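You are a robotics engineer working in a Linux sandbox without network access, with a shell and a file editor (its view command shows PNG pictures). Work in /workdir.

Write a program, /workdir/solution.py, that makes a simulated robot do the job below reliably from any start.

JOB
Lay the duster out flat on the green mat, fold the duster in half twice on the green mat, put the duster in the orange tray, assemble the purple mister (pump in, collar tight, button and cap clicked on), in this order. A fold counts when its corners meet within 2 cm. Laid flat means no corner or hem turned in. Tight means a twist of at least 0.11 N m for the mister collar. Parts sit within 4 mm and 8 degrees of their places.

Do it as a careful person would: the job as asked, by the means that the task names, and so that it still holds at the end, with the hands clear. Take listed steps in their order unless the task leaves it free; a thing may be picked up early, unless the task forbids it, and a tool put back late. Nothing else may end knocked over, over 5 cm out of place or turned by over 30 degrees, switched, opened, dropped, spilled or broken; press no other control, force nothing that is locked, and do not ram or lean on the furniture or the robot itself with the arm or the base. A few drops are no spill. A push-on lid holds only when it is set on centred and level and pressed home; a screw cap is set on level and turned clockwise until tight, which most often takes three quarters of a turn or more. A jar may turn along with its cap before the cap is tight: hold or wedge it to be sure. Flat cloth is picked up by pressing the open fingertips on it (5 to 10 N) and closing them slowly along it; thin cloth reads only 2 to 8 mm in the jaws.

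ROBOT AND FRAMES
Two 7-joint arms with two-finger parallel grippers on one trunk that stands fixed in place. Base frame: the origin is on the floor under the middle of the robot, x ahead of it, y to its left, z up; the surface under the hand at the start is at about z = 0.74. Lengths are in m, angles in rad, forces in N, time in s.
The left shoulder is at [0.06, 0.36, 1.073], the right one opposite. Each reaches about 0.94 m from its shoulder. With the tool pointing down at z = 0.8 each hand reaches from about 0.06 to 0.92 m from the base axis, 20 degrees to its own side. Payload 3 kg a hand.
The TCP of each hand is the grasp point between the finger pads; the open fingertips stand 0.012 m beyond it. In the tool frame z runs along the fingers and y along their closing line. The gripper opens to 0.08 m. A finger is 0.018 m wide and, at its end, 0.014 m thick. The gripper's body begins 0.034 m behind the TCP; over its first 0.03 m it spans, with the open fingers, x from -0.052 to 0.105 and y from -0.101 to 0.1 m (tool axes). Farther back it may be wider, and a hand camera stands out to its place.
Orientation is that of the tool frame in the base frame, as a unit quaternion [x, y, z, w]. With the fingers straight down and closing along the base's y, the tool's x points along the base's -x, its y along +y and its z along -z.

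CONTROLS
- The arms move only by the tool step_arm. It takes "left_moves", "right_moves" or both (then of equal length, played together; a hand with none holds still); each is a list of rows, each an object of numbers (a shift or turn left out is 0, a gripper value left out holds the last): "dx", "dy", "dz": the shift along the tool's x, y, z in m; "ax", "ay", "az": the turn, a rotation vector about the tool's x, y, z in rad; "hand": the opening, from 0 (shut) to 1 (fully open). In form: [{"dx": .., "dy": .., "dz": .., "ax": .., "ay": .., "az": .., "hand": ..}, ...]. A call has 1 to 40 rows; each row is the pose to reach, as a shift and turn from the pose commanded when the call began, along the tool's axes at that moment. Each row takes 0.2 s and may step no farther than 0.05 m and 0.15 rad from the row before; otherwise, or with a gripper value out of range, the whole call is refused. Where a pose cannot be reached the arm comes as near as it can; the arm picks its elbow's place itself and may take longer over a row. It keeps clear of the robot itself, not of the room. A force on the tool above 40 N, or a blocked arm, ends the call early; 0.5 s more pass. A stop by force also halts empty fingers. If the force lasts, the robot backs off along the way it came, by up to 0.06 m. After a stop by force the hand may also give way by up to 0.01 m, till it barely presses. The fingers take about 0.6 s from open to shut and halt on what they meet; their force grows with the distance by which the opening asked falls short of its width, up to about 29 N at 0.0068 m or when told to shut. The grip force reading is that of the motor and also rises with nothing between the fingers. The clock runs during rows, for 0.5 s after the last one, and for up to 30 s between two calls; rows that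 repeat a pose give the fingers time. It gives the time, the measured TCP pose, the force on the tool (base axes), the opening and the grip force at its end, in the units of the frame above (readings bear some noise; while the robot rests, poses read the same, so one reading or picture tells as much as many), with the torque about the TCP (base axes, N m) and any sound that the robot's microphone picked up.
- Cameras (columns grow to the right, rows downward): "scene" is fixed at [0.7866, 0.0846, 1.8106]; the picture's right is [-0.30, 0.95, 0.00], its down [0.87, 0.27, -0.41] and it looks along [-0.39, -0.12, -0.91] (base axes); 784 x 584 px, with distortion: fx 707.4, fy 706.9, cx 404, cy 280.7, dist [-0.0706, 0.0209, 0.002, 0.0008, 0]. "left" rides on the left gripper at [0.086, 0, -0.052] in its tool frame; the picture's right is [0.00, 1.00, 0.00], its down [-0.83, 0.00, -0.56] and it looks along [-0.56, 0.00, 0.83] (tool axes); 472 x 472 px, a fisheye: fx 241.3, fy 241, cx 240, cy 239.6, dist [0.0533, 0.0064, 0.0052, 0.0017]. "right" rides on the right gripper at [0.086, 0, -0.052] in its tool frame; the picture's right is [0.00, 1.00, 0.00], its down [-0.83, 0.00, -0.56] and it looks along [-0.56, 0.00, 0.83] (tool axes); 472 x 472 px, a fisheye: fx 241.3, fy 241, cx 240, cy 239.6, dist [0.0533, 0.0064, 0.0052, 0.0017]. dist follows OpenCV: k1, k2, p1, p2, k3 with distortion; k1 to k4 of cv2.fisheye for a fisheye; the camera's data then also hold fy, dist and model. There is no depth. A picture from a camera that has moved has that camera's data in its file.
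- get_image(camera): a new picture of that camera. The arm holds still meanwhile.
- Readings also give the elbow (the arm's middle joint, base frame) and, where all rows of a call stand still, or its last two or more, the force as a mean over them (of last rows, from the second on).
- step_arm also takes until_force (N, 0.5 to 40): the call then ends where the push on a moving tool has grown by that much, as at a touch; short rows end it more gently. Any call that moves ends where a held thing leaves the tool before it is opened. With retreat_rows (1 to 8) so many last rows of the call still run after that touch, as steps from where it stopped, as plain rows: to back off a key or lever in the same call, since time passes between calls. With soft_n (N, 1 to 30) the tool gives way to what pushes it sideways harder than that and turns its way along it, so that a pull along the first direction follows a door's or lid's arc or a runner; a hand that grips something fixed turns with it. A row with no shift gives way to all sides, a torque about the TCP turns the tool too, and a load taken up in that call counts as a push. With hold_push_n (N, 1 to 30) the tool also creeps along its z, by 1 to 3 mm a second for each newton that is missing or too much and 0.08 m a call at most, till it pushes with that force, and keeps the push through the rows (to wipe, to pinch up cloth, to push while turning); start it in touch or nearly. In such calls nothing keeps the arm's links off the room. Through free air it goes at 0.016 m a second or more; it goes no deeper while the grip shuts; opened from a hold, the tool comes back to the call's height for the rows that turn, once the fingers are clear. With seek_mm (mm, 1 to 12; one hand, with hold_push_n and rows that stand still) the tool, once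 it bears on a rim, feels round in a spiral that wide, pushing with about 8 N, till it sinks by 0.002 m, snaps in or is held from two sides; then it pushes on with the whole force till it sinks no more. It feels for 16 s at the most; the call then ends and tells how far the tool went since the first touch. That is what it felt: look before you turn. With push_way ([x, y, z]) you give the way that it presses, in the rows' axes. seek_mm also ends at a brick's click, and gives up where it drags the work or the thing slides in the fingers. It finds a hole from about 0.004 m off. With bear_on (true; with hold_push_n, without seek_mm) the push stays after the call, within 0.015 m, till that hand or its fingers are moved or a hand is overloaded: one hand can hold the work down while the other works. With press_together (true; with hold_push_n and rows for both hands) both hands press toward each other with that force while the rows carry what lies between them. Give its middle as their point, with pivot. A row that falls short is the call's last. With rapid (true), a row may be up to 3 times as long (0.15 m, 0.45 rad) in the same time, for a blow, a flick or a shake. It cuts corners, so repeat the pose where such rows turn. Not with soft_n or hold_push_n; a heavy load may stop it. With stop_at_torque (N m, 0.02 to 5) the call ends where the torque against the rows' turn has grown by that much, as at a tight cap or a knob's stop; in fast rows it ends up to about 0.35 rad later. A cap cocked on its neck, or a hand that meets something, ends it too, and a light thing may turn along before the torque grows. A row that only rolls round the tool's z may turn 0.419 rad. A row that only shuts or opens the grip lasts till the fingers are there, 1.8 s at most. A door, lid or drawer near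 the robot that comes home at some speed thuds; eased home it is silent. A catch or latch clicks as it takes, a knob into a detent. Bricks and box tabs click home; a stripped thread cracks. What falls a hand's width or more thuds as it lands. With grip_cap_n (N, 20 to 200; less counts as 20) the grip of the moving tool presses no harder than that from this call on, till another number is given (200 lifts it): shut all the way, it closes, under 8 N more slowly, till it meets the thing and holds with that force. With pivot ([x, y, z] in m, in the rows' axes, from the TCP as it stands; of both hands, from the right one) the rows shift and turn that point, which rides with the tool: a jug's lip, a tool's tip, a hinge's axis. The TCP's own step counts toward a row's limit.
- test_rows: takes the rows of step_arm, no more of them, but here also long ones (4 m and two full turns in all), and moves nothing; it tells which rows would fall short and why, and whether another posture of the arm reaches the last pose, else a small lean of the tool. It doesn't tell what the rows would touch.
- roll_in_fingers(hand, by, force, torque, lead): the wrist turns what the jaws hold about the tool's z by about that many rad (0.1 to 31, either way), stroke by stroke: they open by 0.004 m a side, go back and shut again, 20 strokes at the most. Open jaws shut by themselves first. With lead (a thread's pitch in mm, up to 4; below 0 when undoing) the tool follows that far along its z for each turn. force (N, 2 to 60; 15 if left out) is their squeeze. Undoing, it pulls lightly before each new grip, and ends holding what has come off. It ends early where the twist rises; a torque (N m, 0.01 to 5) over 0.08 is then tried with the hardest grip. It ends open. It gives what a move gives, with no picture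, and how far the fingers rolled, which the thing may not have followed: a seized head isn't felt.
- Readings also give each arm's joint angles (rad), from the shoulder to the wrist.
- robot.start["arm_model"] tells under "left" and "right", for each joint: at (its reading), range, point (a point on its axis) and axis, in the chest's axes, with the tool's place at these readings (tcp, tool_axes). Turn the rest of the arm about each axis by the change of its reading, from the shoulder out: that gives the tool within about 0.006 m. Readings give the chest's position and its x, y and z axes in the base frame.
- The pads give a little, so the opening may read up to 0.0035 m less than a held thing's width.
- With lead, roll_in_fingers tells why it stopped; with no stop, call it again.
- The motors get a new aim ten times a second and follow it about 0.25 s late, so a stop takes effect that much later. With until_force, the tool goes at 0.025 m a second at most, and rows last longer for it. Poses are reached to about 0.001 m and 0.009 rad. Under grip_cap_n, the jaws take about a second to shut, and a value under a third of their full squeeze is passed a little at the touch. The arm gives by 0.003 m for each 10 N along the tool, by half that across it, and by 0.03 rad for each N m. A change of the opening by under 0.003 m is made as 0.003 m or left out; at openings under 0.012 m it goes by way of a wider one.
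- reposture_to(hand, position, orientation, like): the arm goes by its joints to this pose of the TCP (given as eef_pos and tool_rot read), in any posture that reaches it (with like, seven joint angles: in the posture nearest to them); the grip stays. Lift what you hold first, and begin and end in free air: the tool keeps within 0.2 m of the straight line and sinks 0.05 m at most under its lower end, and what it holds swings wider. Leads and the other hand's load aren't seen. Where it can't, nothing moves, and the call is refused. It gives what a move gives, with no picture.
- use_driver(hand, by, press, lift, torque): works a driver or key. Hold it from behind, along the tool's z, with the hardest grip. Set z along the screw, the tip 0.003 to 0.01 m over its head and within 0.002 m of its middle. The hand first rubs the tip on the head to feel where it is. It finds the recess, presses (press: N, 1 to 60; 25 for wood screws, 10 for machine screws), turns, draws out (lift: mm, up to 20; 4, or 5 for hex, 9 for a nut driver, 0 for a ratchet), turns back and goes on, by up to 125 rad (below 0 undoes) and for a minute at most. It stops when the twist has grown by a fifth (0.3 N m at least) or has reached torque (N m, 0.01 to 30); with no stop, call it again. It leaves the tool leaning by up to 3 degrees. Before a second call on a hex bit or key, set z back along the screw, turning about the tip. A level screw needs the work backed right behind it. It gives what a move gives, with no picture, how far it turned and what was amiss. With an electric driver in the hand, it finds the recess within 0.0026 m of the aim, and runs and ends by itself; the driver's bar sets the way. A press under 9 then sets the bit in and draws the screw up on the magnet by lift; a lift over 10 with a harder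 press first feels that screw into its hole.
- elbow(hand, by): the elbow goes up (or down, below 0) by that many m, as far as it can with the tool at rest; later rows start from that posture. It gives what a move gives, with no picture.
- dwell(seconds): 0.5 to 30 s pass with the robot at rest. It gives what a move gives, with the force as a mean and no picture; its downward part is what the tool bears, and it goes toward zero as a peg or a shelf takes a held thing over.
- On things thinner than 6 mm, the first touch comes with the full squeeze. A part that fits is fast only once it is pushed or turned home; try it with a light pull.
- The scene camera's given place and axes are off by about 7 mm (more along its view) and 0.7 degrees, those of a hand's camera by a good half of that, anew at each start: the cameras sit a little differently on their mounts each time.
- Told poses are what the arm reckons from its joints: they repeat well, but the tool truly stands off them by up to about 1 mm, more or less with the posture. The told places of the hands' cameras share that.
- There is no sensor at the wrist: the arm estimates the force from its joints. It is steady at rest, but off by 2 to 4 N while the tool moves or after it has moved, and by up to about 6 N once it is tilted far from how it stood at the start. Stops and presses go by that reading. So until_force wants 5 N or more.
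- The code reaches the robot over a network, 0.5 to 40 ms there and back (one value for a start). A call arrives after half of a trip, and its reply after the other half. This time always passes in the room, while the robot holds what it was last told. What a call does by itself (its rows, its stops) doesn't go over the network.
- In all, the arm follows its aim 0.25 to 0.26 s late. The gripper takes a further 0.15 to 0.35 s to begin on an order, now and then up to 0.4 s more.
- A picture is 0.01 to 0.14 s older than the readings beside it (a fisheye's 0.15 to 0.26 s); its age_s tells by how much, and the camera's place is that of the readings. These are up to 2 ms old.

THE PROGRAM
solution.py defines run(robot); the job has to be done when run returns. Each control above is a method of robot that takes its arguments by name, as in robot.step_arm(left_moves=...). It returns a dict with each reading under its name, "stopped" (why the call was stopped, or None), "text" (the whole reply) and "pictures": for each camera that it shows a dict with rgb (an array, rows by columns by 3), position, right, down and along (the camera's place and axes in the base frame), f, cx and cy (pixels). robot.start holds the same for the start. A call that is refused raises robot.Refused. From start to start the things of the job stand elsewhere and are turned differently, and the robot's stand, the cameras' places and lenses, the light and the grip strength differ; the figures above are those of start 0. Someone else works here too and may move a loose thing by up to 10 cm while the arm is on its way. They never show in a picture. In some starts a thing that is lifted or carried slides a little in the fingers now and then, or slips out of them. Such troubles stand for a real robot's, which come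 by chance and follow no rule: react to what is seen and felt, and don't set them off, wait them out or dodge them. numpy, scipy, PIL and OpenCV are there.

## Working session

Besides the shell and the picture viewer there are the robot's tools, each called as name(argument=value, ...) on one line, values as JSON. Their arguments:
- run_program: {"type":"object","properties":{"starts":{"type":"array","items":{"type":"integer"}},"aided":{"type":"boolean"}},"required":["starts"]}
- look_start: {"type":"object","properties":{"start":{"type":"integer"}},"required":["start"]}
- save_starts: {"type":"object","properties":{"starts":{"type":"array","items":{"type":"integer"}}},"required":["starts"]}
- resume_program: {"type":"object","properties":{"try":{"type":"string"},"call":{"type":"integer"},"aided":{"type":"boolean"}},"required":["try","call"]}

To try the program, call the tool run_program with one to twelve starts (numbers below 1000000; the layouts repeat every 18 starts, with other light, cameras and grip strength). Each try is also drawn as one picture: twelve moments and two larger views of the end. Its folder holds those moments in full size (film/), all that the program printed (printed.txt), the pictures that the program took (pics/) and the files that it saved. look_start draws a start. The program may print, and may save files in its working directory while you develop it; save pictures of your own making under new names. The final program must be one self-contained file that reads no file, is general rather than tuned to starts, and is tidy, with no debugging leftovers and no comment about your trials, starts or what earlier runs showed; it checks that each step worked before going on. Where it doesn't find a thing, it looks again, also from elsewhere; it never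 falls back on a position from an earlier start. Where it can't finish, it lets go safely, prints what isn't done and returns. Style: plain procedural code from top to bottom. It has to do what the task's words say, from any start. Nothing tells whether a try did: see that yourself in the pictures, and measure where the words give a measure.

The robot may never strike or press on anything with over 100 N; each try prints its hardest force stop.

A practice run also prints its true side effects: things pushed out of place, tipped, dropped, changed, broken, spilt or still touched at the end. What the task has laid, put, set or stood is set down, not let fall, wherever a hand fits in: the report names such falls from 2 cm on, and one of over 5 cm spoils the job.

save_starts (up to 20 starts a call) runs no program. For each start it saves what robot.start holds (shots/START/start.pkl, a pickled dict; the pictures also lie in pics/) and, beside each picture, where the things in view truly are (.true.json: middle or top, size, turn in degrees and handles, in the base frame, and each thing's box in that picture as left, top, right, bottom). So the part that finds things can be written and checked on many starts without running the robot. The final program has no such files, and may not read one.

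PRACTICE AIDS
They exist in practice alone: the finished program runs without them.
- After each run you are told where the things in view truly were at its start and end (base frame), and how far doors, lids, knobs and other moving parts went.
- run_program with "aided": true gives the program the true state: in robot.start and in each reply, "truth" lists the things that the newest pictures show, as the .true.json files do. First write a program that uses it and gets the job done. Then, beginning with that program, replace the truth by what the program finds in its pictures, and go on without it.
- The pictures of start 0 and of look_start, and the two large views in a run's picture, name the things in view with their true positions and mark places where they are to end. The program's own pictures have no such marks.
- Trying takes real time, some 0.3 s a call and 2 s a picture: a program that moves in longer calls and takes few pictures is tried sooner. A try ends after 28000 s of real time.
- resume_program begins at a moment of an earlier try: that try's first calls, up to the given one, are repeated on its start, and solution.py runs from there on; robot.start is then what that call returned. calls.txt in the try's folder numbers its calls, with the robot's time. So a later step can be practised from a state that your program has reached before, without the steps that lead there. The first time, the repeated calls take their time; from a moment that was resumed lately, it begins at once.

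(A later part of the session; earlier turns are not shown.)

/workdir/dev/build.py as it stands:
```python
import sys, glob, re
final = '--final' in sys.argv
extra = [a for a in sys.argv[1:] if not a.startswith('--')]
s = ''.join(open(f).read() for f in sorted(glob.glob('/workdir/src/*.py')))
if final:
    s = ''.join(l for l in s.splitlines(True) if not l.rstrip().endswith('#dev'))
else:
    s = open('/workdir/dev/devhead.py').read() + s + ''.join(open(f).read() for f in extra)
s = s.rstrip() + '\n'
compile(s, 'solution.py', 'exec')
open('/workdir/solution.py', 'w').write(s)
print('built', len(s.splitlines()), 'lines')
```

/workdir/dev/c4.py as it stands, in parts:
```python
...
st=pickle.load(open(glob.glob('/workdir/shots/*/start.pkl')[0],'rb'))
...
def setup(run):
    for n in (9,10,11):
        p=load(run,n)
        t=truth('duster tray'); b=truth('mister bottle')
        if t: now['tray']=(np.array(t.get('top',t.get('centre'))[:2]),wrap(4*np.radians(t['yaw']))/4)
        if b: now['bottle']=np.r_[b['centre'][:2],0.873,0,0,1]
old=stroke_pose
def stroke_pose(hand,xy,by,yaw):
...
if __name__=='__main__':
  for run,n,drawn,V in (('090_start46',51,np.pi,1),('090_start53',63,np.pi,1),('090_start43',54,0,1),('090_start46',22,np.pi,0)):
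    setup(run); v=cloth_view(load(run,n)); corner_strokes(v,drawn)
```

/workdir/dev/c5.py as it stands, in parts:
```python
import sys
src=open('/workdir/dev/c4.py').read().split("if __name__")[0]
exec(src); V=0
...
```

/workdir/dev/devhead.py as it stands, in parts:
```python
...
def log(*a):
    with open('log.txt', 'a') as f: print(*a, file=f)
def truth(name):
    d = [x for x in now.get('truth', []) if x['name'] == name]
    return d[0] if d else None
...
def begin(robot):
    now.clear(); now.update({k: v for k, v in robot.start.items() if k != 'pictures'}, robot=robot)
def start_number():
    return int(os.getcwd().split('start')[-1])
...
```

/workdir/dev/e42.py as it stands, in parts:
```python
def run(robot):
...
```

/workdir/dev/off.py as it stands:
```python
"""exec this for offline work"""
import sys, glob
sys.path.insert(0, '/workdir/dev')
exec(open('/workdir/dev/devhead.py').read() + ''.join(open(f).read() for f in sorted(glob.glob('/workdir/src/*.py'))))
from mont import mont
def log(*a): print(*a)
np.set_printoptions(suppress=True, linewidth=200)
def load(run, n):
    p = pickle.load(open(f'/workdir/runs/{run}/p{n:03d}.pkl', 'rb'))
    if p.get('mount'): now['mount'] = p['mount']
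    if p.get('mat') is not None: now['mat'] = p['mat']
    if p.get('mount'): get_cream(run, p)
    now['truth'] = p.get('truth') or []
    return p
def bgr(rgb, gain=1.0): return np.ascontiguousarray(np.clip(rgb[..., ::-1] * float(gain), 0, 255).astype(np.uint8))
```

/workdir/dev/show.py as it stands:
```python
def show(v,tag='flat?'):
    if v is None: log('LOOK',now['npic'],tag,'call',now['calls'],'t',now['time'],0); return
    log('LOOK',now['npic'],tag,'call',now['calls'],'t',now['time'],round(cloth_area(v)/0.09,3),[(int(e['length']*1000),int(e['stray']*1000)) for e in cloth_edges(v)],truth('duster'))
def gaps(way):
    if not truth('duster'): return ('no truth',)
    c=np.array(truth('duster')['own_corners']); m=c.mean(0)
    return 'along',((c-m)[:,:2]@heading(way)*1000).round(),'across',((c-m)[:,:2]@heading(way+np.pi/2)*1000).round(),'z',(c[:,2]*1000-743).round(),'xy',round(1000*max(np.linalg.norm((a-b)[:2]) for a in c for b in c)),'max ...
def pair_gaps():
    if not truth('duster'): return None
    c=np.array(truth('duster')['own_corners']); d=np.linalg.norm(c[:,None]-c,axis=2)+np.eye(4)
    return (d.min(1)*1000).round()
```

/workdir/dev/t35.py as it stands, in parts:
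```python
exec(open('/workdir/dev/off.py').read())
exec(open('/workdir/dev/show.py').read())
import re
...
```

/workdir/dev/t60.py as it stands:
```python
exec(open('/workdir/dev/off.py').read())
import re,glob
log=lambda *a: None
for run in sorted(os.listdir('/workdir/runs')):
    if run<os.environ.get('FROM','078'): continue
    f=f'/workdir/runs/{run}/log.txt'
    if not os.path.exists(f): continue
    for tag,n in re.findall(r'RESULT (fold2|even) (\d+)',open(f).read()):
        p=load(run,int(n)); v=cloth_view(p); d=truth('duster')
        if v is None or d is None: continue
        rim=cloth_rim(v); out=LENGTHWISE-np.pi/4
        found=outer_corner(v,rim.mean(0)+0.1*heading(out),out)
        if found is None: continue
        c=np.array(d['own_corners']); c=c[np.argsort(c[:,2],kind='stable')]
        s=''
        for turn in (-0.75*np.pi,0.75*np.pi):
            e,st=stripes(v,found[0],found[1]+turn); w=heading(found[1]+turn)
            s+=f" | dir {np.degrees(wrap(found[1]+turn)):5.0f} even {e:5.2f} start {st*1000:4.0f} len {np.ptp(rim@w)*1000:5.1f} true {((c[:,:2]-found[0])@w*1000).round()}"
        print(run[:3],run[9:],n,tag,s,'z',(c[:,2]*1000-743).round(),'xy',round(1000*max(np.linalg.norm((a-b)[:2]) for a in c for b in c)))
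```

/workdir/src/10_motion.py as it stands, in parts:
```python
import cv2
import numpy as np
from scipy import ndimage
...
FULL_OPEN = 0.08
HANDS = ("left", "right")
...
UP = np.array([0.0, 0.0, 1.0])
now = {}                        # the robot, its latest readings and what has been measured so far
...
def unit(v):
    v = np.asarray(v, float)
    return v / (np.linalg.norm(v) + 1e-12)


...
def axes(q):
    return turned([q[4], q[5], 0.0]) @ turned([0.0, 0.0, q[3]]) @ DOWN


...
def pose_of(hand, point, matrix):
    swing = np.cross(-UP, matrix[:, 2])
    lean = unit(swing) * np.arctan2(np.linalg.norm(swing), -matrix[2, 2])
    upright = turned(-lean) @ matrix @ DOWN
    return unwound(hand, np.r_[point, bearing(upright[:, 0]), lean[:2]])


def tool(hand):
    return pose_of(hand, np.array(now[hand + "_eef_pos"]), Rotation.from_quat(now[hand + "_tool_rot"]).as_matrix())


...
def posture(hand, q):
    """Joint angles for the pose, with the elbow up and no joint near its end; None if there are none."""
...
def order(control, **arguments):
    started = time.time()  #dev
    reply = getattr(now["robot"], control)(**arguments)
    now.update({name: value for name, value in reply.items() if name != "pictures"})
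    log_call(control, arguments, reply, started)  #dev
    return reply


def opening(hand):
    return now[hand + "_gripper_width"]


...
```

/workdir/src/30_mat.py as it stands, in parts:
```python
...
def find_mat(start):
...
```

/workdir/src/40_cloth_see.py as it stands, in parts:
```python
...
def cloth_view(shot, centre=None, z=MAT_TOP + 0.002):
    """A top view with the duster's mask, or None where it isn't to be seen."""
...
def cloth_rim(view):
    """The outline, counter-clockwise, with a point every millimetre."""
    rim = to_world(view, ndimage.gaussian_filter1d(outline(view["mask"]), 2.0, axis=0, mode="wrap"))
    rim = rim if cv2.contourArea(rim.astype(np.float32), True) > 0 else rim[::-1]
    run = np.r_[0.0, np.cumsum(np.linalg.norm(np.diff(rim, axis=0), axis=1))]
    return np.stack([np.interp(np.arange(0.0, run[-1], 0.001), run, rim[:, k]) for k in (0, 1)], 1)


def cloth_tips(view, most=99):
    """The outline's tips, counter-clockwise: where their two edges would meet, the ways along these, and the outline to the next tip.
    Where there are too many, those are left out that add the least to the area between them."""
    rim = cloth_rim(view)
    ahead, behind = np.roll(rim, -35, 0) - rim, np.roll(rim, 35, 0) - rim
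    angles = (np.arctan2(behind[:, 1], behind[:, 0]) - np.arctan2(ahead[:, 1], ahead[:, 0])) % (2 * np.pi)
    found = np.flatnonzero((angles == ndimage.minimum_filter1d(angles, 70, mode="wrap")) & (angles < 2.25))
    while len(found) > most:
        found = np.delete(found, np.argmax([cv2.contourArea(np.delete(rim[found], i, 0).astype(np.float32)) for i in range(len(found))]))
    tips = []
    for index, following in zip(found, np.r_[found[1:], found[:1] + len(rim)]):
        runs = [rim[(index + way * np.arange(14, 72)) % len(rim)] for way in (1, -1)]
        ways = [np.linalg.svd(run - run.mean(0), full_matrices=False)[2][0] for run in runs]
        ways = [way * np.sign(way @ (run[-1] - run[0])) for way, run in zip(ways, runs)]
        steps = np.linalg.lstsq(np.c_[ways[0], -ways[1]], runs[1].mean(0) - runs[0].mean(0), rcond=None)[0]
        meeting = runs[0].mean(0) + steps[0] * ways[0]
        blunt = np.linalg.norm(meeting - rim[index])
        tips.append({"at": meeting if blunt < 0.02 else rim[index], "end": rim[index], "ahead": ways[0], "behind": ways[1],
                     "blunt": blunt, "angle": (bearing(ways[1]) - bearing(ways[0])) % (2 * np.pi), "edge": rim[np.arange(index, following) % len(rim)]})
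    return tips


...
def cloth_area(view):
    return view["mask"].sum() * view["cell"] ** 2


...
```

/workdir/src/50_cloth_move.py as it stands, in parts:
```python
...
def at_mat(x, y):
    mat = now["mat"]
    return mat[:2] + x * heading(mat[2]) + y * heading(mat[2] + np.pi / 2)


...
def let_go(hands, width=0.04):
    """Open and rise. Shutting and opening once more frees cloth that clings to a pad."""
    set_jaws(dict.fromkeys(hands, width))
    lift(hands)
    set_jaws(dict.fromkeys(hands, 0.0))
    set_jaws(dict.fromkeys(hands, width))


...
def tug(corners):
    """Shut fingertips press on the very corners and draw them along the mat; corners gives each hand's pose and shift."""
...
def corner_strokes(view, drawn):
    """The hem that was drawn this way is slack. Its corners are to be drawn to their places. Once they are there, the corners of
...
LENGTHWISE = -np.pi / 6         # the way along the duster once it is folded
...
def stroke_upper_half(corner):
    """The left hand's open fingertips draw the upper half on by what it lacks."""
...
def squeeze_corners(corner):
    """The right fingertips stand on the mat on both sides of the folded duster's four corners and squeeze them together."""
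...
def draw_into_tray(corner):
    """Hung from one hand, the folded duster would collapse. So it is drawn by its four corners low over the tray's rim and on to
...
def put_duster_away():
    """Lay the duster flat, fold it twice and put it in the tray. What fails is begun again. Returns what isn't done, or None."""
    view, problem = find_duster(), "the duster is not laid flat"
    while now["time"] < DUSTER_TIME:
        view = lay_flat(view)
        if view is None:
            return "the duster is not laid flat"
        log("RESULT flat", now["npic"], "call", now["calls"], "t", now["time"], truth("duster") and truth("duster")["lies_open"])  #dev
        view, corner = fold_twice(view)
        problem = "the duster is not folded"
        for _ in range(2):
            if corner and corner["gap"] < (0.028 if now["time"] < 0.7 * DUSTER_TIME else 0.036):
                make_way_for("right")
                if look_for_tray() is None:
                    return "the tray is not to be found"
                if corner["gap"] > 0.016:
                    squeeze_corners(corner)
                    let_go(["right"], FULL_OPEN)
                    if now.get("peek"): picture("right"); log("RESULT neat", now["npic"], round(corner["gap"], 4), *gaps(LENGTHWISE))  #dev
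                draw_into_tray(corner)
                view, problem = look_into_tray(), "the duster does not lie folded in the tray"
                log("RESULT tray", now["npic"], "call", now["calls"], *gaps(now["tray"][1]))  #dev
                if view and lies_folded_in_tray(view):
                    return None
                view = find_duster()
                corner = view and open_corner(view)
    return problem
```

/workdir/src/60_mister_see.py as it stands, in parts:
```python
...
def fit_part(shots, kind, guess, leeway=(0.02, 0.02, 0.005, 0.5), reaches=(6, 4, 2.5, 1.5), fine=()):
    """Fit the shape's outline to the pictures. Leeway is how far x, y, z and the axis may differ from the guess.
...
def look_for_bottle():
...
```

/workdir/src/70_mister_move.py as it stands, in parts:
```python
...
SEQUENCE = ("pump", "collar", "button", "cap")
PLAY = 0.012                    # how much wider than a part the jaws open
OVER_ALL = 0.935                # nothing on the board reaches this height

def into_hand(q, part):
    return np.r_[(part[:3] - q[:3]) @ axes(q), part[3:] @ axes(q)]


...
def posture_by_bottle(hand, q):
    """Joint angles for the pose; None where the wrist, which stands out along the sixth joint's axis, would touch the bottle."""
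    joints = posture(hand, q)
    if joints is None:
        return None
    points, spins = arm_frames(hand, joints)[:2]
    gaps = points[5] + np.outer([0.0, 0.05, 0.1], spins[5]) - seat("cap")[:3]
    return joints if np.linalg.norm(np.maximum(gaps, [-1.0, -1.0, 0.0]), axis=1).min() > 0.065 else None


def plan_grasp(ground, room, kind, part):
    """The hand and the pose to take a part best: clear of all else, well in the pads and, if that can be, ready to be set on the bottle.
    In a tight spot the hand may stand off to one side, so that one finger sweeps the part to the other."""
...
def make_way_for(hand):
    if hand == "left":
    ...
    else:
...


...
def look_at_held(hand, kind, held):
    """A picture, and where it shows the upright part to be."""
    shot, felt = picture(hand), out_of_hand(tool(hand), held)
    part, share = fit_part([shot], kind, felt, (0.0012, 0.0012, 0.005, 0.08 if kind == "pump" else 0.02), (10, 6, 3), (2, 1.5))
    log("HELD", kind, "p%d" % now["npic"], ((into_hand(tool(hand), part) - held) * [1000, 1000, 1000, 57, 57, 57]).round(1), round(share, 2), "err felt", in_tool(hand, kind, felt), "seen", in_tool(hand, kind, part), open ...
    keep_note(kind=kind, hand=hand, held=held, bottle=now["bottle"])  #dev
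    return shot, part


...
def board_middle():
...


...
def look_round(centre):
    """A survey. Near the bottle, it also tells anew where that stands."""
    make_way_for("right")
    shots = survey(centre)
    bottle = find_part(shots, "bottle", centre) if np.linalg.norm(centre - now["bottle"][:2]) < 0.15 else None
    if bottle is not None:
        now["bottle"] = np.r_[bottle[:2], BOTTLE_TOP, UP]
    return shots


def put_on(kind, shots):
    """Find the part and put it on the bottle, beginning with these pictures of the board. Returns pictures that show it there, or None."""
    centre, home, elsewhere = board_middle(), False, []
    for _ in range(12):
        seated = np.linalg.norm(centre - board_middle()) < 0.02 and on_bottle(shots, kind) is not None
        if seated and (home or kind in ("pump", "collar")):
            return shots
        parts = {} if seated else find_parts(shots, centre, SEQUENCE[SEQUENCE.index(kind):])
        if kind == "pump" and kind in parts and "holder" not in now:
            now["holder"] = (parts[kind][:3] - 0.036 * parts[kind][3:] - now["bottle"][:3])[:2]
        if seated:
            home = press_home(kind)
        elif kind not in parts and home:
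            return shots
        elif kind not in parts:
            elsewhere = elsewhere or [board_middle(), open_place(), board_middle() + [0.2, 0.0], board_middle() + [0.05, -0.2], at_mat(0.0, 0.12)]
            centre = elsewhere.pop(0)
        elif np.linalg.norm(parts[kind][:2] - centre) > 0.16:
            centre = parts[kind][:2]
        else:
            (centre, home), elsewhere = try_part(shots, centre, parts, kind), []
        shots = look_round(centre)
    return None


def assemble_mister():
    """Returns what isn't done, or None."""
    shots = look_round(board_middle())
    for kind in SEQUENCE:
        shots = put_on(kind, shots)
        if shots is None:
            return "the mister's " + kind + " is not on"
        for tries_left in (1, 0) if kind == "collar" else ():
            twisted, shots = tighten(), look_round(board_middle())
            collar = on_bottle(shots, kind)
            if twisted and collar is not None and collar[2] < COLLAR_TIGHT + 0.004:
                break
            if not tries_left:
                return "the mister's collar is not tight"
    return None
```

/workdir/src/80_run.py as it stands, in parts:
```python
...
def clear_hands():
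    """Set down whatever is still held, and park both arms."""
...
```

```bash
cd /workdir; python3 - <<'EOF'
p='src/70_mister_move.py'; s=open(p).read()
def rep(a,b):
    global s
    assert s.count(a)==1,(s.count(a),a)
    s=s.replace(a,b)
rep('''OVER_ALL = 0.935 ''','''MISTER_TIME = 1100              # this long after the first look, no new attempt is begun
OVER_ALL = 0.935 ''')
rep('''def put_on(kind, shots):''','''def put_on(kind, shots, deadline):''')
rep('''            return shots
        parts = {} if seated''','''            return shots
        if now["time"] > deadline:
            break
        parts = {} if seated''')
rep('''    shots = look_round(board_middle())
    for kind in SEQUENCE:
        shots = put_on(kind, shots)
''','''    shots, deadline = look_round(board_middle()), now["time"] + MISTER_TIME
    for kind in SEQUENCE:
        shots = put_on(kind, shots, deadline)
''')
rep('''    part, share = fit_part([shot], kind, felt, (0.0012, 0.0012, 0.005, 0.08 if kind == "pump" else 0.02), (10, 6, 3), (2, 1.5))
    log("HELD", kind, "p%d" % now["npic"], ((into_hand(tool(hand), part) - held) * [1000, 1000, 1000, 57, 57, 57]).round(1), round(share, 2),''','''    part = fit_part([shot], kind, felt, (0.0012, 0.0012, 0.005, 0.08 if kind == "pump" else 0.02), (10, 6, 3), (2, 1.5))[0]
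    log("HELD", kind, "p%d" % now["npic"], ((into_hand(tool(hand), part) - held) * [1000, 1000, 1000, 57, 57, 57]).round(1),''')
open(p,'w').write(s)
p='src/10_motion.py'; s=open(p).read()
rep('''    swing = np.cross(-UP, matrix[:, 2])
    lean = unit(swing) * np.arctan2(np.linalg.norm(swing), -matrix[2, 2])
''','''    hinge = np.cross(-UP, matrix[:, 2])
    lean = unit(hinge) * np.arctan2(np.linalg.norm(hinge), -matrix[2, 2])
''')
rep('''    joints = posture(hand, q)
    try:
        if joints is not None:
            return order("reposture_to", hand=hand, position=q[:3].tolist(), like=joints.tolist(),
                         orientation=Rotation.from_matrix(axes(q)).as_quat().tolist())["stopped"]
    except now["robot"].Refused as error:
        log("REFUSED", hand, q.round(3), joints.round(2), error)  #dev
        pass
    log("NO POSTURE", hand, q.round(3), joints)  #dev
''','''    joints = posture(hand, q)
    if joints is not None:
        with suppress(now["robot"].Refused):
            return order("reposture_to", hand=hand, position=q[:3].tolist(), like=joints.tolist(),
                         orientation=Rotation.from_matrix(axes(q)).as_quat().tolist())["stopped"]
    log("NO POSTURE", hand, q.round(3), joints)  #dev
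''')
rep('''import cv2
import numpy''','''from contextlib import suppress

import cv2
import numpy''')
open(p,'w').write(s)
p='src/40_cloth_see.py'; s=open(p).read()
rep('''    run = np.r_[0.0, np.cumsum(np.linalg.norm(np.diff(rim, axis=0), axis=1))]
    return np.stack([np.interp(np.arange(0.0, run[-1], 0.001), run, rim[:, k]) for k in (0, 1)], 1)''','''    walked = np.r_[0.0, np.cumsum(np.linalg.norm(np.diff(rim, axis=0), axis=1))]
    return np.stack([np.interp(np.arange(0.0, walked[-1], 0.001), walked, rim[:, k]) for k in (0, 1)], 1)''')
rep('''        runs = [rim[(index + way * np.arange(14, 72)) % len(rim)] for way in (1, -1)]
        ways = [np.linalg.svd(run - run.mean(0), full_matrices=False)[2][0] for run in runs]
        ways = [way * np.sign(way @ (run[-1] - run[0])) for way, run in zip(ways, runs)]
        steps = np.linalg.lstsq(np.c_[ways[0], -ways[1]], runs[1].mean(0) - runs[0].mean(0), rcond=None)[0]
        meeting = runs[0].mean(0) + steps[0] * ways[0]
''','''        legs = [rim[(index + way * np.arange(14, 72)) % len(rim)] for way in (1, -1)]
        ways = [np.linalg.svd(leg - leg.mean(0), full_matrices=False)[2][0] for leg in legs]
        ways = [way * np.sign(way @ (leg[-1] - leg[0])) for way, leg in zip(ways, legs)]
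        steps = np.linalg.lstsq(np.c_[ways[0], -ways[1]], legs[1].mean(0) - legs[0].mean(0), rcond=None)[0]
        meeting = legs[0].mean(0) + steps[0] * ways[0]
''')
open(p,'w').write(s)
EOF
cat src/20_camera.py src/30_mat.py; sed -n 286,296p src/50_cloth_move.py; cat dev/e42.py
```

```text
# ---------------------------------------------------------------- cameras

def picture(camera):
    shot = dict(order("get_image", camera=camera)["pictures"][camera], camera=camera)
    if camera in HANDS:
        shot["opening"] = opening(camera)
        shot["holding"] = now[camera + "_finger_force"] > 8
        shot["tool"] = tool(camera)
    keep_picture(shot)  #dev
    return shot


def viewpoint(shot, mount=None):
    """The camera's place and its axes (as rows), with the measured error of its mount taken out."""
    if mount is None:
        mount = now.get("mount", {}).get(shot["camera"], np.zeros(6))
    u, _, v = np.linalg.svd(np.array([shot["right"], shot["down"], shot["along"]], float))
    return shot["position"] + mount[:3] @ u @ v, turned(mount[3:]) @ u @ v


def fisheye_angle(angle, k):
    square = angle * angle
    return angle * (1 + square * (k[0] + square * (k[1] + square * (k[2] + square * k[3]))))


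def project(shot, points, mount=None):
    place, rows = viewpoint(shot, mount)
    local = (np.asarray(points, float) - place) @ rows.T
    radius = np.hypot(local[..., 0], local[..., 1]) + 1e-12
    scale = fisheye_angle(np.arctan2(radius, local[..., 2]), shot["dist"]) / radius
    return np.stack([shot["f"] * scale * local[..., 0] + shot["cx"], shot["fy"] * scale * local[..., 1] + shot["cy"]], -1)


def rays(shot, pixels, mount=None):
    flat = (np.asarray(pixels, float) - [shot["cx"], shot["cy"]]) / [shot["f"], shot["fy"]]
    radius = np.linalg.norm(flat, axis=-1) + 1e-12
    table = np.linspace(0.0, 1.6, 400)
    angle = np.interp(radius, fisheye_angle(table, shot["dist"]), table)
    local = np.concatenate([flat * (np.sin(angle) / radius)[..., None], np.cos(angle)[..., None]], -1)
    return local @ viewpoint(shot, mount)[1]


def on_level(shot, pixels, z, mount=None):
    place, way = viewpoint(shot, mount)[0], rays(shot, pixels, mount)
    return place + way * ((z - place[2]) / np.minimum(way[..., 2], -1e-3))[..., None]


def in_sight(shot, pixels):
    """Which pixels lie inside the lens's circle and are not covered by the hand's own body or fingers."""
    x, y = (pixels[..., 0] - shot["cx"]), (pixels[..., 1] - shot["cy"])
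    size = shot["rgb"].shape
    inside = (np.abs(pixels - [size[1] / 2, size[0] / 2]) < np.array([size[1], size[0]]) / 2 - 3).all(-1)
    x, y = x / shot["f"], y / shot["fy"]
    gap = 8.6 * shot["opening"] / 2
    finger = (y > 0.21) & (np.abs(x) > gap + (0.1 if shot.get("holding") else -0.06)) & (np.abs(x) < gap + 0.22 + 0.85 * (y - 0.21))
    return inside & (np.hypot(x, y) < 1.12) & (y < 0.62 - 0.16 * x * x) & ~finger


def sample(image, pixels):
    flat = np.asarray(pixels, np.float32).reshape(-1, pixels.shape[-2], 2)
    values = cv2.remap(image, flat[..., 0], flat[..., 1], cv2.INTER_LINEAR, borderMode=cv2.BORDER_REPLICATE)
    return values.reshape(pixels.shape[:-1] + image.shape[2:])


def top_view(shot, centre, half, z, cell=0.001):
    """The picture laid out on a level: rows run along x and columns along y."""
    line = np.arange(-half + cell / 2, half, cell)
    x, y = np.meshgrid(centre[0] + line, centre[1] + line, indexing="ij")
    pixels = project(shot, np.stack([x, y, np.full_like(x, z)], -1))
    return {"rgb": sample(shot["rgb"].astype(np.float32), pixels), "seen": in_sight(shot, pixels),
            "origin": np.array([x[0, 0], y[0, 0]]), "cell": cell}


def to_world(view, cells):
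    """From (column, row) of a top view to (x, y)."""
    return view["origin"] + np.asarray(cells, float)[..., ::-1] * view["cell"]


def to_cells(view, points):
    return ((np.asarray(points, float)[..., :2] - view["origin"]) / view["cell"])[..., ::-1]


def tints(rgb, blur=1.0):
    """Redness and blueness against green, and brightness, all as logarithms."""
    logs = np.log(cv2.GaussianBlur(rgb.astype(np.float32), (0, 0), blur) + 4.0)
    return logs[..., 0] - logs[..., 1], logs[..., 2] - logs[..., 1], logs.mean(-1)


def disc(radius):
    return cv2.getStructuringElement(cv2.MORPH_ELLIPSE, (2 * radius + 1, 2 * radius + 1))


def opened(mask, radius):
    return cv2.morphologyEx(mask.astype(np.uint8), cv2.MORPH_OPEN, disc(radius)) > 0


def closed(mask, radius):
    return cv2.morphologyEx(mask.astype(np.uint8), cv2.MORPH_CLOSE, disc(radius)) > 0


def grown(mask, radius):
    return cv2.dilate(mask.astype(np.uint8), disc(radius)) > 0


def patches(mask, least=1):
    """The connected parts of a mask, the largest first."""
    count, labels, stats, _ = cv2.connectedComponentsWithStats(mask.astype(np.uint8))
    ranked = sorted(range(1, count), key=lambda i: -stats[i, cv2.CC_STAT_AREA])
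    return [labels == i for i in ranked[:12] if stats[i, cv2.CC_STAT_AREA] >= least]


def outline(mask):
    found = cv2.findContours(mask.astype(np.uint8), cv2.RETR_EXTERNAL, cv2.CHAIN_APPROX_NONE)[0]
    return max(found, key=len)[:, 0].astype(np.float32)


def view_pose(hand, xy, height, yaw=0.0, pitch=0.35, ahead=0.0):
    """The pose that puts the hand's camera at this height, over xy or so far short of it."""
    q = pose(np.asarray(xy)[:2] - ahead * heading(yaw), height, yaw, pitch)
    return leaned_to_reach(hand, shifted(q, -axes(q) @ [0.086, 0.0, -0.052]))


def look_from(hand, q):
    travel({hand: q}, widths={hand: FULL_OPEN}, rest=1)
    return picture(hand)


# ---------------------------------------------------------------- the mat, and the cameras' mounts
# The mat is [x, y, yaw, half its side].

MAT_TOP = TABLE + 0.003
MAT_HALF = 0.195


def rough_mat(shots):
    green = None
    for shot in shots:
        view = top_view(shot, [0.6, 0.1], 0.6, MAT_TOP, 0.004)
        red, blue, _ = tints(view["rgb"])
        mask = opened((red < -0.35) & (blue < 0.02) & (blue > red) & view["seen"], 2)
        green = mask if green is None else green | mask
    for patch in patches(green, 2000):
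        box = to_world(view, cv2.boxPoints(cv2.minAreaRect(outline(patch))))
        sides = np.linalg.norm(box - np.roll(box, 1, 0), axis=1)
        if np.abs(sides - 2 * MAT_HALF).max() < 0.05:
            return np.r_[box.mean(0), wrap(4 * bearing(box[1] - box[0])) / 4, MAT_HALF]
    return None


def mat_edge_pixels(shot, mat, mount, reach):
    """Where green gives way to the table in the picture: a list of pixels for each side of the mat."""
    found = []
    steps = np.linspace(-reach, reach, int(4 * reach) + 1)
    image = shot["rgb"].astype(np.float32)
    for side in range(4):
        out = heading(mat[2] + side * np.pi / 2)
        line = mat[:2] + mat[3] * out + np.outer(np.linspace(-0.17, 0.17, 50), [-out[1], out[0]])
        middle, beyond, beside = (project(shot, np.c_[line + by, np.full(len(line), MAT_TOP)], mount)
                                  for by in (0.0, 0.002 * out, 0.002 * np.array([-out[1], out[0]])))
        along = (beside - middle) / np.linalg.norm(beside - middle, axis=1, keepdims=True)
        across = along[:, ::-1] * [1, -1]
        across *= np.sign((across * (beyond - middle)).sum(1))[:, None]
        probes = middle[:, None] + steps[None, :, None] * across[:, None]
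        colours = sum(sample(image, probes + k * along[:, None]) for k in (-1.5, 0.0, 1.5)) / 3
        inner, outer = colours[:, :3].mean(1) + 4, colours[:, -3:].mean(1) + 4
        share = ((colours + 4 - inner[:, None]) * (outer - inner)[:, None]).sum(2) / (((outer - inner) ** 2).sum(1)[:, None] + 1)
        good = in_sight(shot, probes).all(1) & (inner[:, 0] < 0.75 * inner[:, 1]) & (outer[:, 0] > 1.5 * inner[:, 0])
        good &= (np.abs(np.log(outer[:, 0] / outer[:, 1])) < 0.2) & (np.abs(np.diff(share > 0.5, axis=1)).sum(1) == 1)
        pixels = []
        for i in np.flatnonzero(good):
            k = int(np.argmax(share[i] > 0.5))
            pixels.append(middle[i] + across[i] * np.interp(0.5, share[i, k - 1:k + 1], steps[k - 1:k + 1]) if k else middle[i])
        found.append(np.reshape(pixels, (-1, 2)))
    return found


def fit_mat_and_mounts(shots, mat):
    """The mat's edges, seen from several poses, tell where it lies and how each camera truly sits on its hand."""
    def mount_of(values, shot):
        return values[4:10] if shot["camera"] == "left" else values[10:16]

    def misses(values):
        parts = [values[4:] / np.tile([0.004] * 3 + [0.007] * 3, 2), [(values[3] - MAT_HALF) / 0.001]]
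        for shot, sides in zip(shots, edges):
            for side, pixels in enumerate(sides):
                if len(pixels):
                    out = heading(values[2] + side * np.pi / 2)
                    outside = (shot["position"][:2] - mat[:2]) @ out > MAT_HALF
                    points = on_level(shot, pixels, TABLE if outside else MAT_TOP, mount_of(values, shot))
                    sight = points - shot["position"]
                    slant = np.hypot(sight[:, :2] @ out, sight[:, 2]) / np.abs(sight[:, 2])
                    parts.append(((points[:, :2] - values[:2]) @ out - values[3]) / (0.003 * slant * np.linalg.norm(sight, axis=1)))
        return np.concatenate(parts)

    values = np.r_[mat, np.zeros(12)]
    for reach in (18, 8, 4):
        edges = [mat_edge_pixels(shot, values[:4], mount_of(values, shot), reach) for shot in shots]
        fit = least_squares(misses, values, loss="soft_l1", x_scale=0.005, max_nfev=12)
        values = fit.x
    log("mat", values[:4].round(4), "mounts", values[4:10].round(4), values[10:].round(4), "points", [sum(map(len, e)) for e in edges], "rms", np.sqrt(np.mean(fit.fun ** 2)).round(2))  #dev
    now["mat"] = values[:4]
    now["mount"] = {"left": values[4:10], "right": values[10:]}


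def measure_table_colour(shots):
    """Each camera has its own colour cast: note how it shows the table beside the mat."""
    found = {hand: [] for hand in HANDS}
    for shot in shots:
        pixels = np.stack(np.meshgrid(*map(np.arange, shot["rgb"].shape[1::-1])), -1)
        places = on_level(shot, pixels, TABLE)
        found[shot["camera"]].append(np.stack(tints(shot["rgb"], 0.7), -1)[on_mat(places, -0.018) & ~on_mat(places, -0.005) & in_sight(shot, pixels)])
    now["cream"] = {hand: np.median(np.concatenate(found[hand]), 0) for hand in HANDS}


def find_mat(start):
    shots = [dict(start["pictures"][hand], camera=hand, opening=opening(hand)) for hand in HANDS]
    for spot in ([0.55, 0.12], [0.65, 0.25], [0.5, -0.05], None):
        mat = rough_mat(shots)
        if mat is not None or spot is None:
            break
        travel({"right": parking("right")})
        shots = [look_from("left", view_pose("left", spot, 1.2))]
    if mat is None:
        return False
    now["mat"] = mat
    shots = []
    for hand, other in (("right", "left"), ("left", "right")):
        travel({other: parking(other)})
        near = mat[:2] + ([-0.08, -0.08] if hand == "right" else [-0.03, 0.0])
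        for height, yaw, pitch in ((0.99, 2.6, 0.45), (1.12, 1.4, 0.1), (0.95, 0.7, 0.6), (1.15, 0.0, 0.3)):
            shots.append(look_from(hand, view_pose(hand, near, height, -SIDE[hand] * yaw, pitch)))
    fit_mat_and_mounts(shots, mat)
    measure_table_colour(shots)
    return True


    hand = "left" if holding(["left"]) else "right"
    other = "left" if hand == "right" else "right"
    let_go([other])
    if holding([hand]):
        travel({other: parking(other)}, 1.08)
        steps = [pose(at_mat(x, 0.0), z, -SIDE[hand] * 1.2) for x, z in ((0.06, 1.17), (0.04, 1.0), (-0.06, 0.78))]
        move(hand, raised(hand, tool(hand), 1.12), *[unwound(hand, reachable(hand, q)) for q in steps], step=0.05)
    let_go([hand])


def take_second_corner():
def run(robot):
    begin(robot); restore('050_start%d'%start_number(),12); now['peek']=1
    now['tray']=(np.array([0.7646,-0.209]),0.157); now['bottle']=np.array([0.5408,-0.1372,0.874,0.0,0.0,1.0])
    v=cloth_view(picture('left')); show(v)
    v,corner=fold_twice(v)
    log('CORNER2',corner)
    if gaps(0)[-3]>30: return
    make_way_for('right')
    draw_into_tray(corner)
    v=look_into_tray(); log('RESULT tray',now['npic'],'call',now['calls'],*gaps(now['tray'][1]),v and lies_folded_in_tray(v))
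```

```bash
cd /workdir; cat > dev/mock.py <<'EOF'
src=open('/workdir/dev/c4.py').read().split("old=stroke_pose")[0]
exec(src); exec(open('/workdir/dev/show.py').read())
os.makedirs('/tmp/mock',exist_ok=True); os.chdir('/tmp/mock')
def log(*a):
    if not str(a[0]).startswith('#'): print(str(a)[:200])
class Mock:
    class Refused(Exception): pass
    def __init__(s): s.s={k:v for k,v in st.items() if k!='pictures'}; s.shot=None
    def out(s,**k): s.s['time']+=1; return dict(s.s,stopped=None,text='',**k)
    def step_arm(s,**a):
        for h in HANDS:
            rows=a.get(h+'_moves')
            if rows:
                assert len(rows)<=40
                V=np.array([[r.get(k,0) for k in ('dx','dy','dz','ax','ay','az')] for r in rows]); D=np.diff(np.r_[np.zeros((1,6)),V],axis=0); f=3 if a.get('rapid') else 1
                assert np.linalg.norm(D[:,:3],axis=1).max()<0.05*f,D
                R=Rotation.from_quat(s.s[h+'_tool_rot']); s.s[h+'_eef_pos']=s.s[h+'_eef_pos']+R.apply(V[-1,:3]); s.s[h+'_tool_rot']=(R*Rotation.from_rotvec(V[-1,3:])).as_quat()
                if 'hand' in rows[-1]: s.s[h+'_gripper_width']=max(0.003,0.08*rows[-1]['hand'])
        return s.out()
    def reposture_to(s,hand,position,orientation,like): s.s[hand+'_eef_pos']=np.array(position); s.s[hand+'_tool_rot']=orientation; return s.out()
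    def get_image(s,camera): return s.out(pictures={camera:s.shot})
def keep_picture(shot): now['npic']=now.get('npic',0)+1
now['robot']=Mock(); now['calls']=0; now['npic']=0; now['peek']=1
EOF
cat > /tmp/t1.py <<'EOF'
exec(open('/workdir/dev/mock.py').read())
for run,n in (('090_start36',12),('094_start60',12)):
    v=cloth_view(load(run,n)); print(run, v and cloth_area(v)/.09, truth('duster')['lies_open'])
setup('090_start46'); now['robot'].shot=load('090_start46',51)
v=cloth_view(load('090_start46',51)); tug(corner_strokes(v,np.pi))
views=[cloth_view(load('090_start46',51))]
def find_duster(): return views[-1]
def look_for_tray(): return now['robot'].shot
DUSTER_TIME=now['time']+150
print(put_duster_away(), now['time'])
c={'at':at_mat(0.05,-0.1),'way':LENGTHWISE-np.pi/4,'gap':0.02,'short':0.01}
stroke_upper_half(c); squeeze_corners(c); let_go(['right'],FULL_OPEN); draw_into_tray(c); print(tool('right'))
def fold_twice(v): return v,c
def lay_flat(v): return v
DUSTER_TIME=now['time']+50
print(put_duster_away(), now['time'])
EOF
python3 /tmp/t1.py 2>&1 | cut -c1-170 | grep -v "^('PINCH\|^('TUGGED" | tail -50; FROM=090 python3 dev/t60.py 2>&1 | tail -25 | cut -c1-200
```

```text
('TAUT', 0.244, 0.275, [0.0, 0.0, 0.0], [0.0, 0.0, 0.0], 0.003, 0.003)
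('LAID', None, 0.003, 0.003, [0.0, 0.0, 0.0], [0.0, 0.0, 0.0], {'name': 'duster', 'centre': [0.613, 0.184, 0.746], 'corners': [[0.468, 0.327, 0.744], [0.468, 0.042, 0.744
('INSET', 'right', 0.03)
('STROKES', 'drag', np.float64(0.008), {'left': (array([ 0.75,  0.31,  0.76, -1.59,  0.1 , -0.  ]), array([0.041, 0.003])), 'right': (array([ 0.73,  0.04,  0.76,  1.55,  
('INSET', 'right', 0.03)
('STROKES', 'drag', np.float64(0.008), {'left': (array([ 0.75,  0.31,  0.76, -1.59,  0.1 , -0.  ]), array([0.041, 0.003])), 'right': (array([ 0.73,  0.04,  0.76,  1.55,  
('INSET', 'right', 0.03)
('STROKES', 'drag', np.float64(0.008), {'left': (array([ 0.75,  0.31,  0.76, -1.59,  0.1 , -0.  ]), array([0.041, 0.003])), 'right': (array([ 0.73,  0.04,  0.76,  1.55,  
('INSET', 'right', 0.03)
('STROKES', 'drag', np.float64(0.008), {'left': (array([ 0.75,  0.31,  0.76, -1.59,  0.1 , -0.  ]), array([0.041, 0.003])), 'right': (array([ 0.73,  0.04,  0.76,  1.55,  
('HEM', 0.294, 3.14, {'left': array([0.097, 0.138]), 'right': array([ 0.09 , -0.118])})
('READY', None, 0.003, 0.003, {'name': 'duster', 'centre': [0.613, 0.184, 0.746], 'corners': [[0.468, 0.327, 0.744], [0.468, 0.042, 0.744], [0.751, 0.032, 0.745], [0.759,
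('TAUT', 0.2441, 0.275, [0.0, 0.0, 0.0], [0.0, 0.0, 0.0], 0.003, 0.003)
('LAID', None, 0.003, 0.003, [0.0, 0.0, 0.0], [0.0, 0.0, 0.0], {'name': 'duster', 'centre': [0.613, 0.184, 0.746], 'corners': [[0.468, 0.327, 0.744], [0.468, 0.042, 0.744
('HEM', 0.289, 0.02, {'left': array([-0.116,  0.145]), 'right': array([-0.114, -0.111])})
('READY', None, 0.003, 0.003, {'name': 'duster', 'centre': [0.613, 0.184, 0.746], 'corners': [[0.468, 0.327, 0.744], [0.468, 0.042, 0.744], [0.751, 0.032, 0.745], [0.759,
('TAUT', 0.244, 0.275, [0.0, 0.0, 0.0], [0.0, 0.0, 0.0], 0.003, 0.003)
('LAID', None, 0.003, 0.003, [0.0, 0.0, 0.0], [0.0, 0.0, 0.0], {'name': 'duster', 'centre': [0.613, 0.184, 0.746], 'corners': [[0.468, 0.327, 0.744], [0.468, 0.042, 0.744
('INSET', 'right', 0.03)
('STROKES', 'drag', np.float64(0.008), {'left': (array([ 0.75,  0.31,  0.76, -1.59,  0.1 , -0.  ]), array([0.041, 0.003])), 'right': (array([ 0.73,  0.04,  0.76,  1.55,  
the duster is not laid flat 170.0
('STROKED', 0.01, [0.0, 0.0, 0.0], {'name': 'duster', 'centre': [0.613, 0.184, 0.746], 'corners': [[0.468, 0.327, 0.744], [0.468, 0.042, 0.744], [0.751, 0.032, 0.745], [0
('TNECK', 11, 0.003, 'along', array([  97.,  180.,  -98., -178.]), 'across', array([-175.,   96.,  179., -101.]), 'z', array([1., 2., 1., 1.]), 'xy', 409, 'max', 409)
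('DRAWN', 14, 0.003, 'along', array([-141.,  142.,  145., -146.]), 'across', array([-141., -146.,  144.,  144.]), 'z', array([1., 2., 1., 1.]), 'xy', 409, 'max', 409)
('LETGO', 15, 'along', array([-141.,  142.,  145., -146.]), 'across', array([-141., -146.,  144.,  144.]), 'z', array([1., 2., 1., 1.]), 'xy', 409, 'max', 409)
('PRESSED', np.float64(0.762), [0.0, 0.0, 0.0])
[ 0.80606553 -0.24513902  0.842       2.27413936  0.         -0.        ]
('RESULT flat', 15, 'call', 207, 't', 207.0, 0.93)
('RESULT neat', 16, 0.02, 'along', array([ -55.,  195.,   57., -197.]), 'across', array([-192.,  -59.,  196.,   55.]), 'z', array([1., 2., 1., 1.]), 'xy', 409, 'max', 409
('TNECK', 17, 0.003, 'along', array([  97.,  180.,  -98., -178.]), 'across', array([-175.,   96.,  179., -101.]), 'z', array([1., 2., 1., 1.]), 'xy', 409, 'max', 409)
('DRAWN', 20, 0.003, 'along', array([-141.,  142.,  145., -146.]), 'across', array([-141., -146.,  144.,  144.]), 'z', array([1., 2., 1., 1.]), 'xy', 409, 'max', 409)
('LETGO', 21, 'along', array([-141.,  142.,  145., -146.]), 'across', array([-141., -146.,  144.,  144.]), 'z', array([1., 2., 1., 1.]), 'xy', 409, 'max', 409)
('PRESSED', np.float64(0.762), [0.0, 0.0, 0.0])
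('RESULT tray', 21, 'call', 242, 'along', array([-141.,  142.,  145., -146.]), 'across', array([-141., -146.,  144.,  144.]), 'z', array([1., 2., 1., 1.]), 'xy', 409, 'ma
('INTRAY', np.float64(0.185), np.float64(0.256), np.float64(0.97))
('CORNER', 21, array([0.6422466, 0.0863278]), -1.31, (np.float64(0.002944077519658105), array([0.75379394, 0.02025063]), np.float64(-0.9189969389957463)), {'name': 'duste
('MEET', 21, np.float64(-3.7), 3, np.float64(325.4), inf)
('MEET', 21, np.float64(-3.96), 6, np.float64(327.9), inf)
('RESULT flat', 21, 'call', 242, 't', 242.0, 0.93)
('RESULT neat', 22, 0.02, 'along', array([ -55.,  195.,   57., -197.]), 'across', array([-192.,  -59.,  196.,   55.]), 'z', array([1., 2., 1., 1.]), 'xy', 409, 'max', 409
('TNECK', 23, 0.003, 'along', array([  97.,  180.,  -98., -178.]), 'across', array([-175.,   96.,  179., -101.]), 'z', array([1., 2., 1., 1.]), 'xy', 409, 'max', 409)
('DRAWN', 26, 0.003, 'along', array([-141.,  142.,  145., -146.]), 'across', array([-141., -146.,  144.,  144.]), 'z', array([1., 2., 1., 1.]), 'xy', 409, 'max', 409)
('LETGO', 27, 'along', array([-141.,  142.,  145., -146.]), 'across', array([-141., -146.,  144.,  144.]), 'z', array([1., 2., 1., 1.]), 'xy', 409, 'max', 409)
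('PRESSED', np.float64(0.762), [0.0, 0.0, 0.0])
('RESULT tray', 27, 'call', 275, 'along', array([-141.,  142.,  145., -146.]), 'across', array([-141., -146.,  144.,  144.]), 'z', array([1., 2., 1., 1.]), 'xy', 409, 'ma
('INTRAY', np.float64(0.185), np.float64(0.256), np.float64(0.97))
('CORNER', 27, array([0.6422466, 0.0863278]), -1.31, (np.float64(0.002944077519658105), array([0.75379394, 0.02025063]), np.float64(-0.9189969389957463)), {'name': 'duste
('MEET', 27, np.float64(-3.7), 3, np.float64(325.4), inf)
('MEET', 27, np.float64(-3.96), 6, np.float64(327.9), inf)
the duster does not lie folded in the tray 275.0
090 40 53 fold2  | dir   148 even  0.66 start   13 len 159.5 true [ 3.  3.  9. 21.] | dir    58 even  0.79 start    4 len 163.6 true [11. 10.  8.  5.] z [ 1.  3.  7. 17.] xy 19
090 42 75 fold2  | dir   152 even  0.35 start   13 len 161.7 true [15. 22.  8. 27.] | dir    62 even  0.59 start    1 len 161.0 true [ 3.  3. 19.  5.] z [ 1.  2.  6. 21.] xy 23
090 43 76 fold2  | dir   152 even  0.03 start  -13 len 166.4 true [ 5.  7. 27. 34.] | dir    62 even  0.74 start    3 len 157.2 true [ 8. 13.  7. 10.] z [ 1. 11. 11. 18.] xy 29
090 51 37 fold2  | dir   152 even  0.62 start    9 len 157.8 true [ 3.  7. 10. 19.] | dir    62 even  0.77 start    4 len 158.0 true [8. 7. 6. 7.] z [ 1.  3.  7. 17.] xy 17
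091 9 16 fold2  | dir   152 even  0.66 start    5 len 159.0 true [16. 10.  6. 16.] | dir    62 even  0.78 start    3 len 159.8 true [12.  9.  7. 16.] z [ 1.  1.  7. 20.] xy 13
092 9 4 fold2  | dir   155 even  0.38 start    7 len 161.7 true [16.  7. 26.  7.] | dir    65 even  0.53 start    5 len 163.7 true [11. 11.  8.  8.] z [ 1.  1.  9. 10.] xy 20
093 9 15 fold2  | dir   148 even  0.07 start   -6 len 168.1 true [ 5.  3. 24. 38.] | dir    58 even  0.66 start    6 len 162.9 true [14. 17. 11.  7.] z [ 1.  2.  6. 19.] xy 36
093 9 16 even  | dir   149 even  0.71 start   11 len 162.6 true [15.  3. 15. 18.] | dir    59 even  0.80 start    4 len 163.1 true [13. 17.  9.  7.] z [ 1.  1.  6. 15.] xy 18
093 9 17 even  | dir   149 even  0.65 start    7 len 163.7 true [23.  2. 11. 15.] | dir    59 even  0.81 start    4 len 166.0 true [13. 18.  9.  6.] z [ 1.  1.  7. 15.] xy 21
```

```bash
cd /workdir; python3 /tmp/t1.py 2>&1 | head -2; cat > dev/e51.py <<'EOF'
import traceback
def run(robot):
    global MISTER_TIME
    begin(robot); k=start_number(); t0=time.time(); now['until']=t0+3300; now['peek']=1
    find_mat(robot.start); make_way_for('right'); look_for_tray(); now['bottle']=look_for_bottle()
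    r='error'
    try: r=put_duster_away(); log('RESULT duster',r,'call',now['calls'],'t',now['time'],round(time.time()-t0))
    except Exception: log('RESULT ERROR',traceback.format_exc())
    MISTER_TIME=(3800-(time.time()-t0))/2.4
    if r is None and MISTER_TIME>400:
        try: log('RESULT mister',assemble_mister(),'call',now['calls'],'t',now['time'],round(time.time()-t0))
        except Exception: log('RESULT ERROR',traceback.format_exc())
    clear_hands()
EOF
cat dev/show.py dev/mh.py dev/e51.py > dev/x.py; python3 dev/build.py dev/x.py; python3 dev/lint.py
```

```text
090_start36 0.3451444444444444 0.32
094_start60 0.217 0.19
built 2161 lines
shadows restore ['run']
undefined glob get_cream
shadows get_cream ['run']
shadows open_corner ['gaps']
shadows silhouette ['run']
shadows fit_part ['gaps']
shadows posture_by_bottle ['gaps']
unused local run [None, 'k']
unused ['sys', 'restore', 'true_offset', 'dev_stage']
twice {'run'}
longest 306 lines 2161
```

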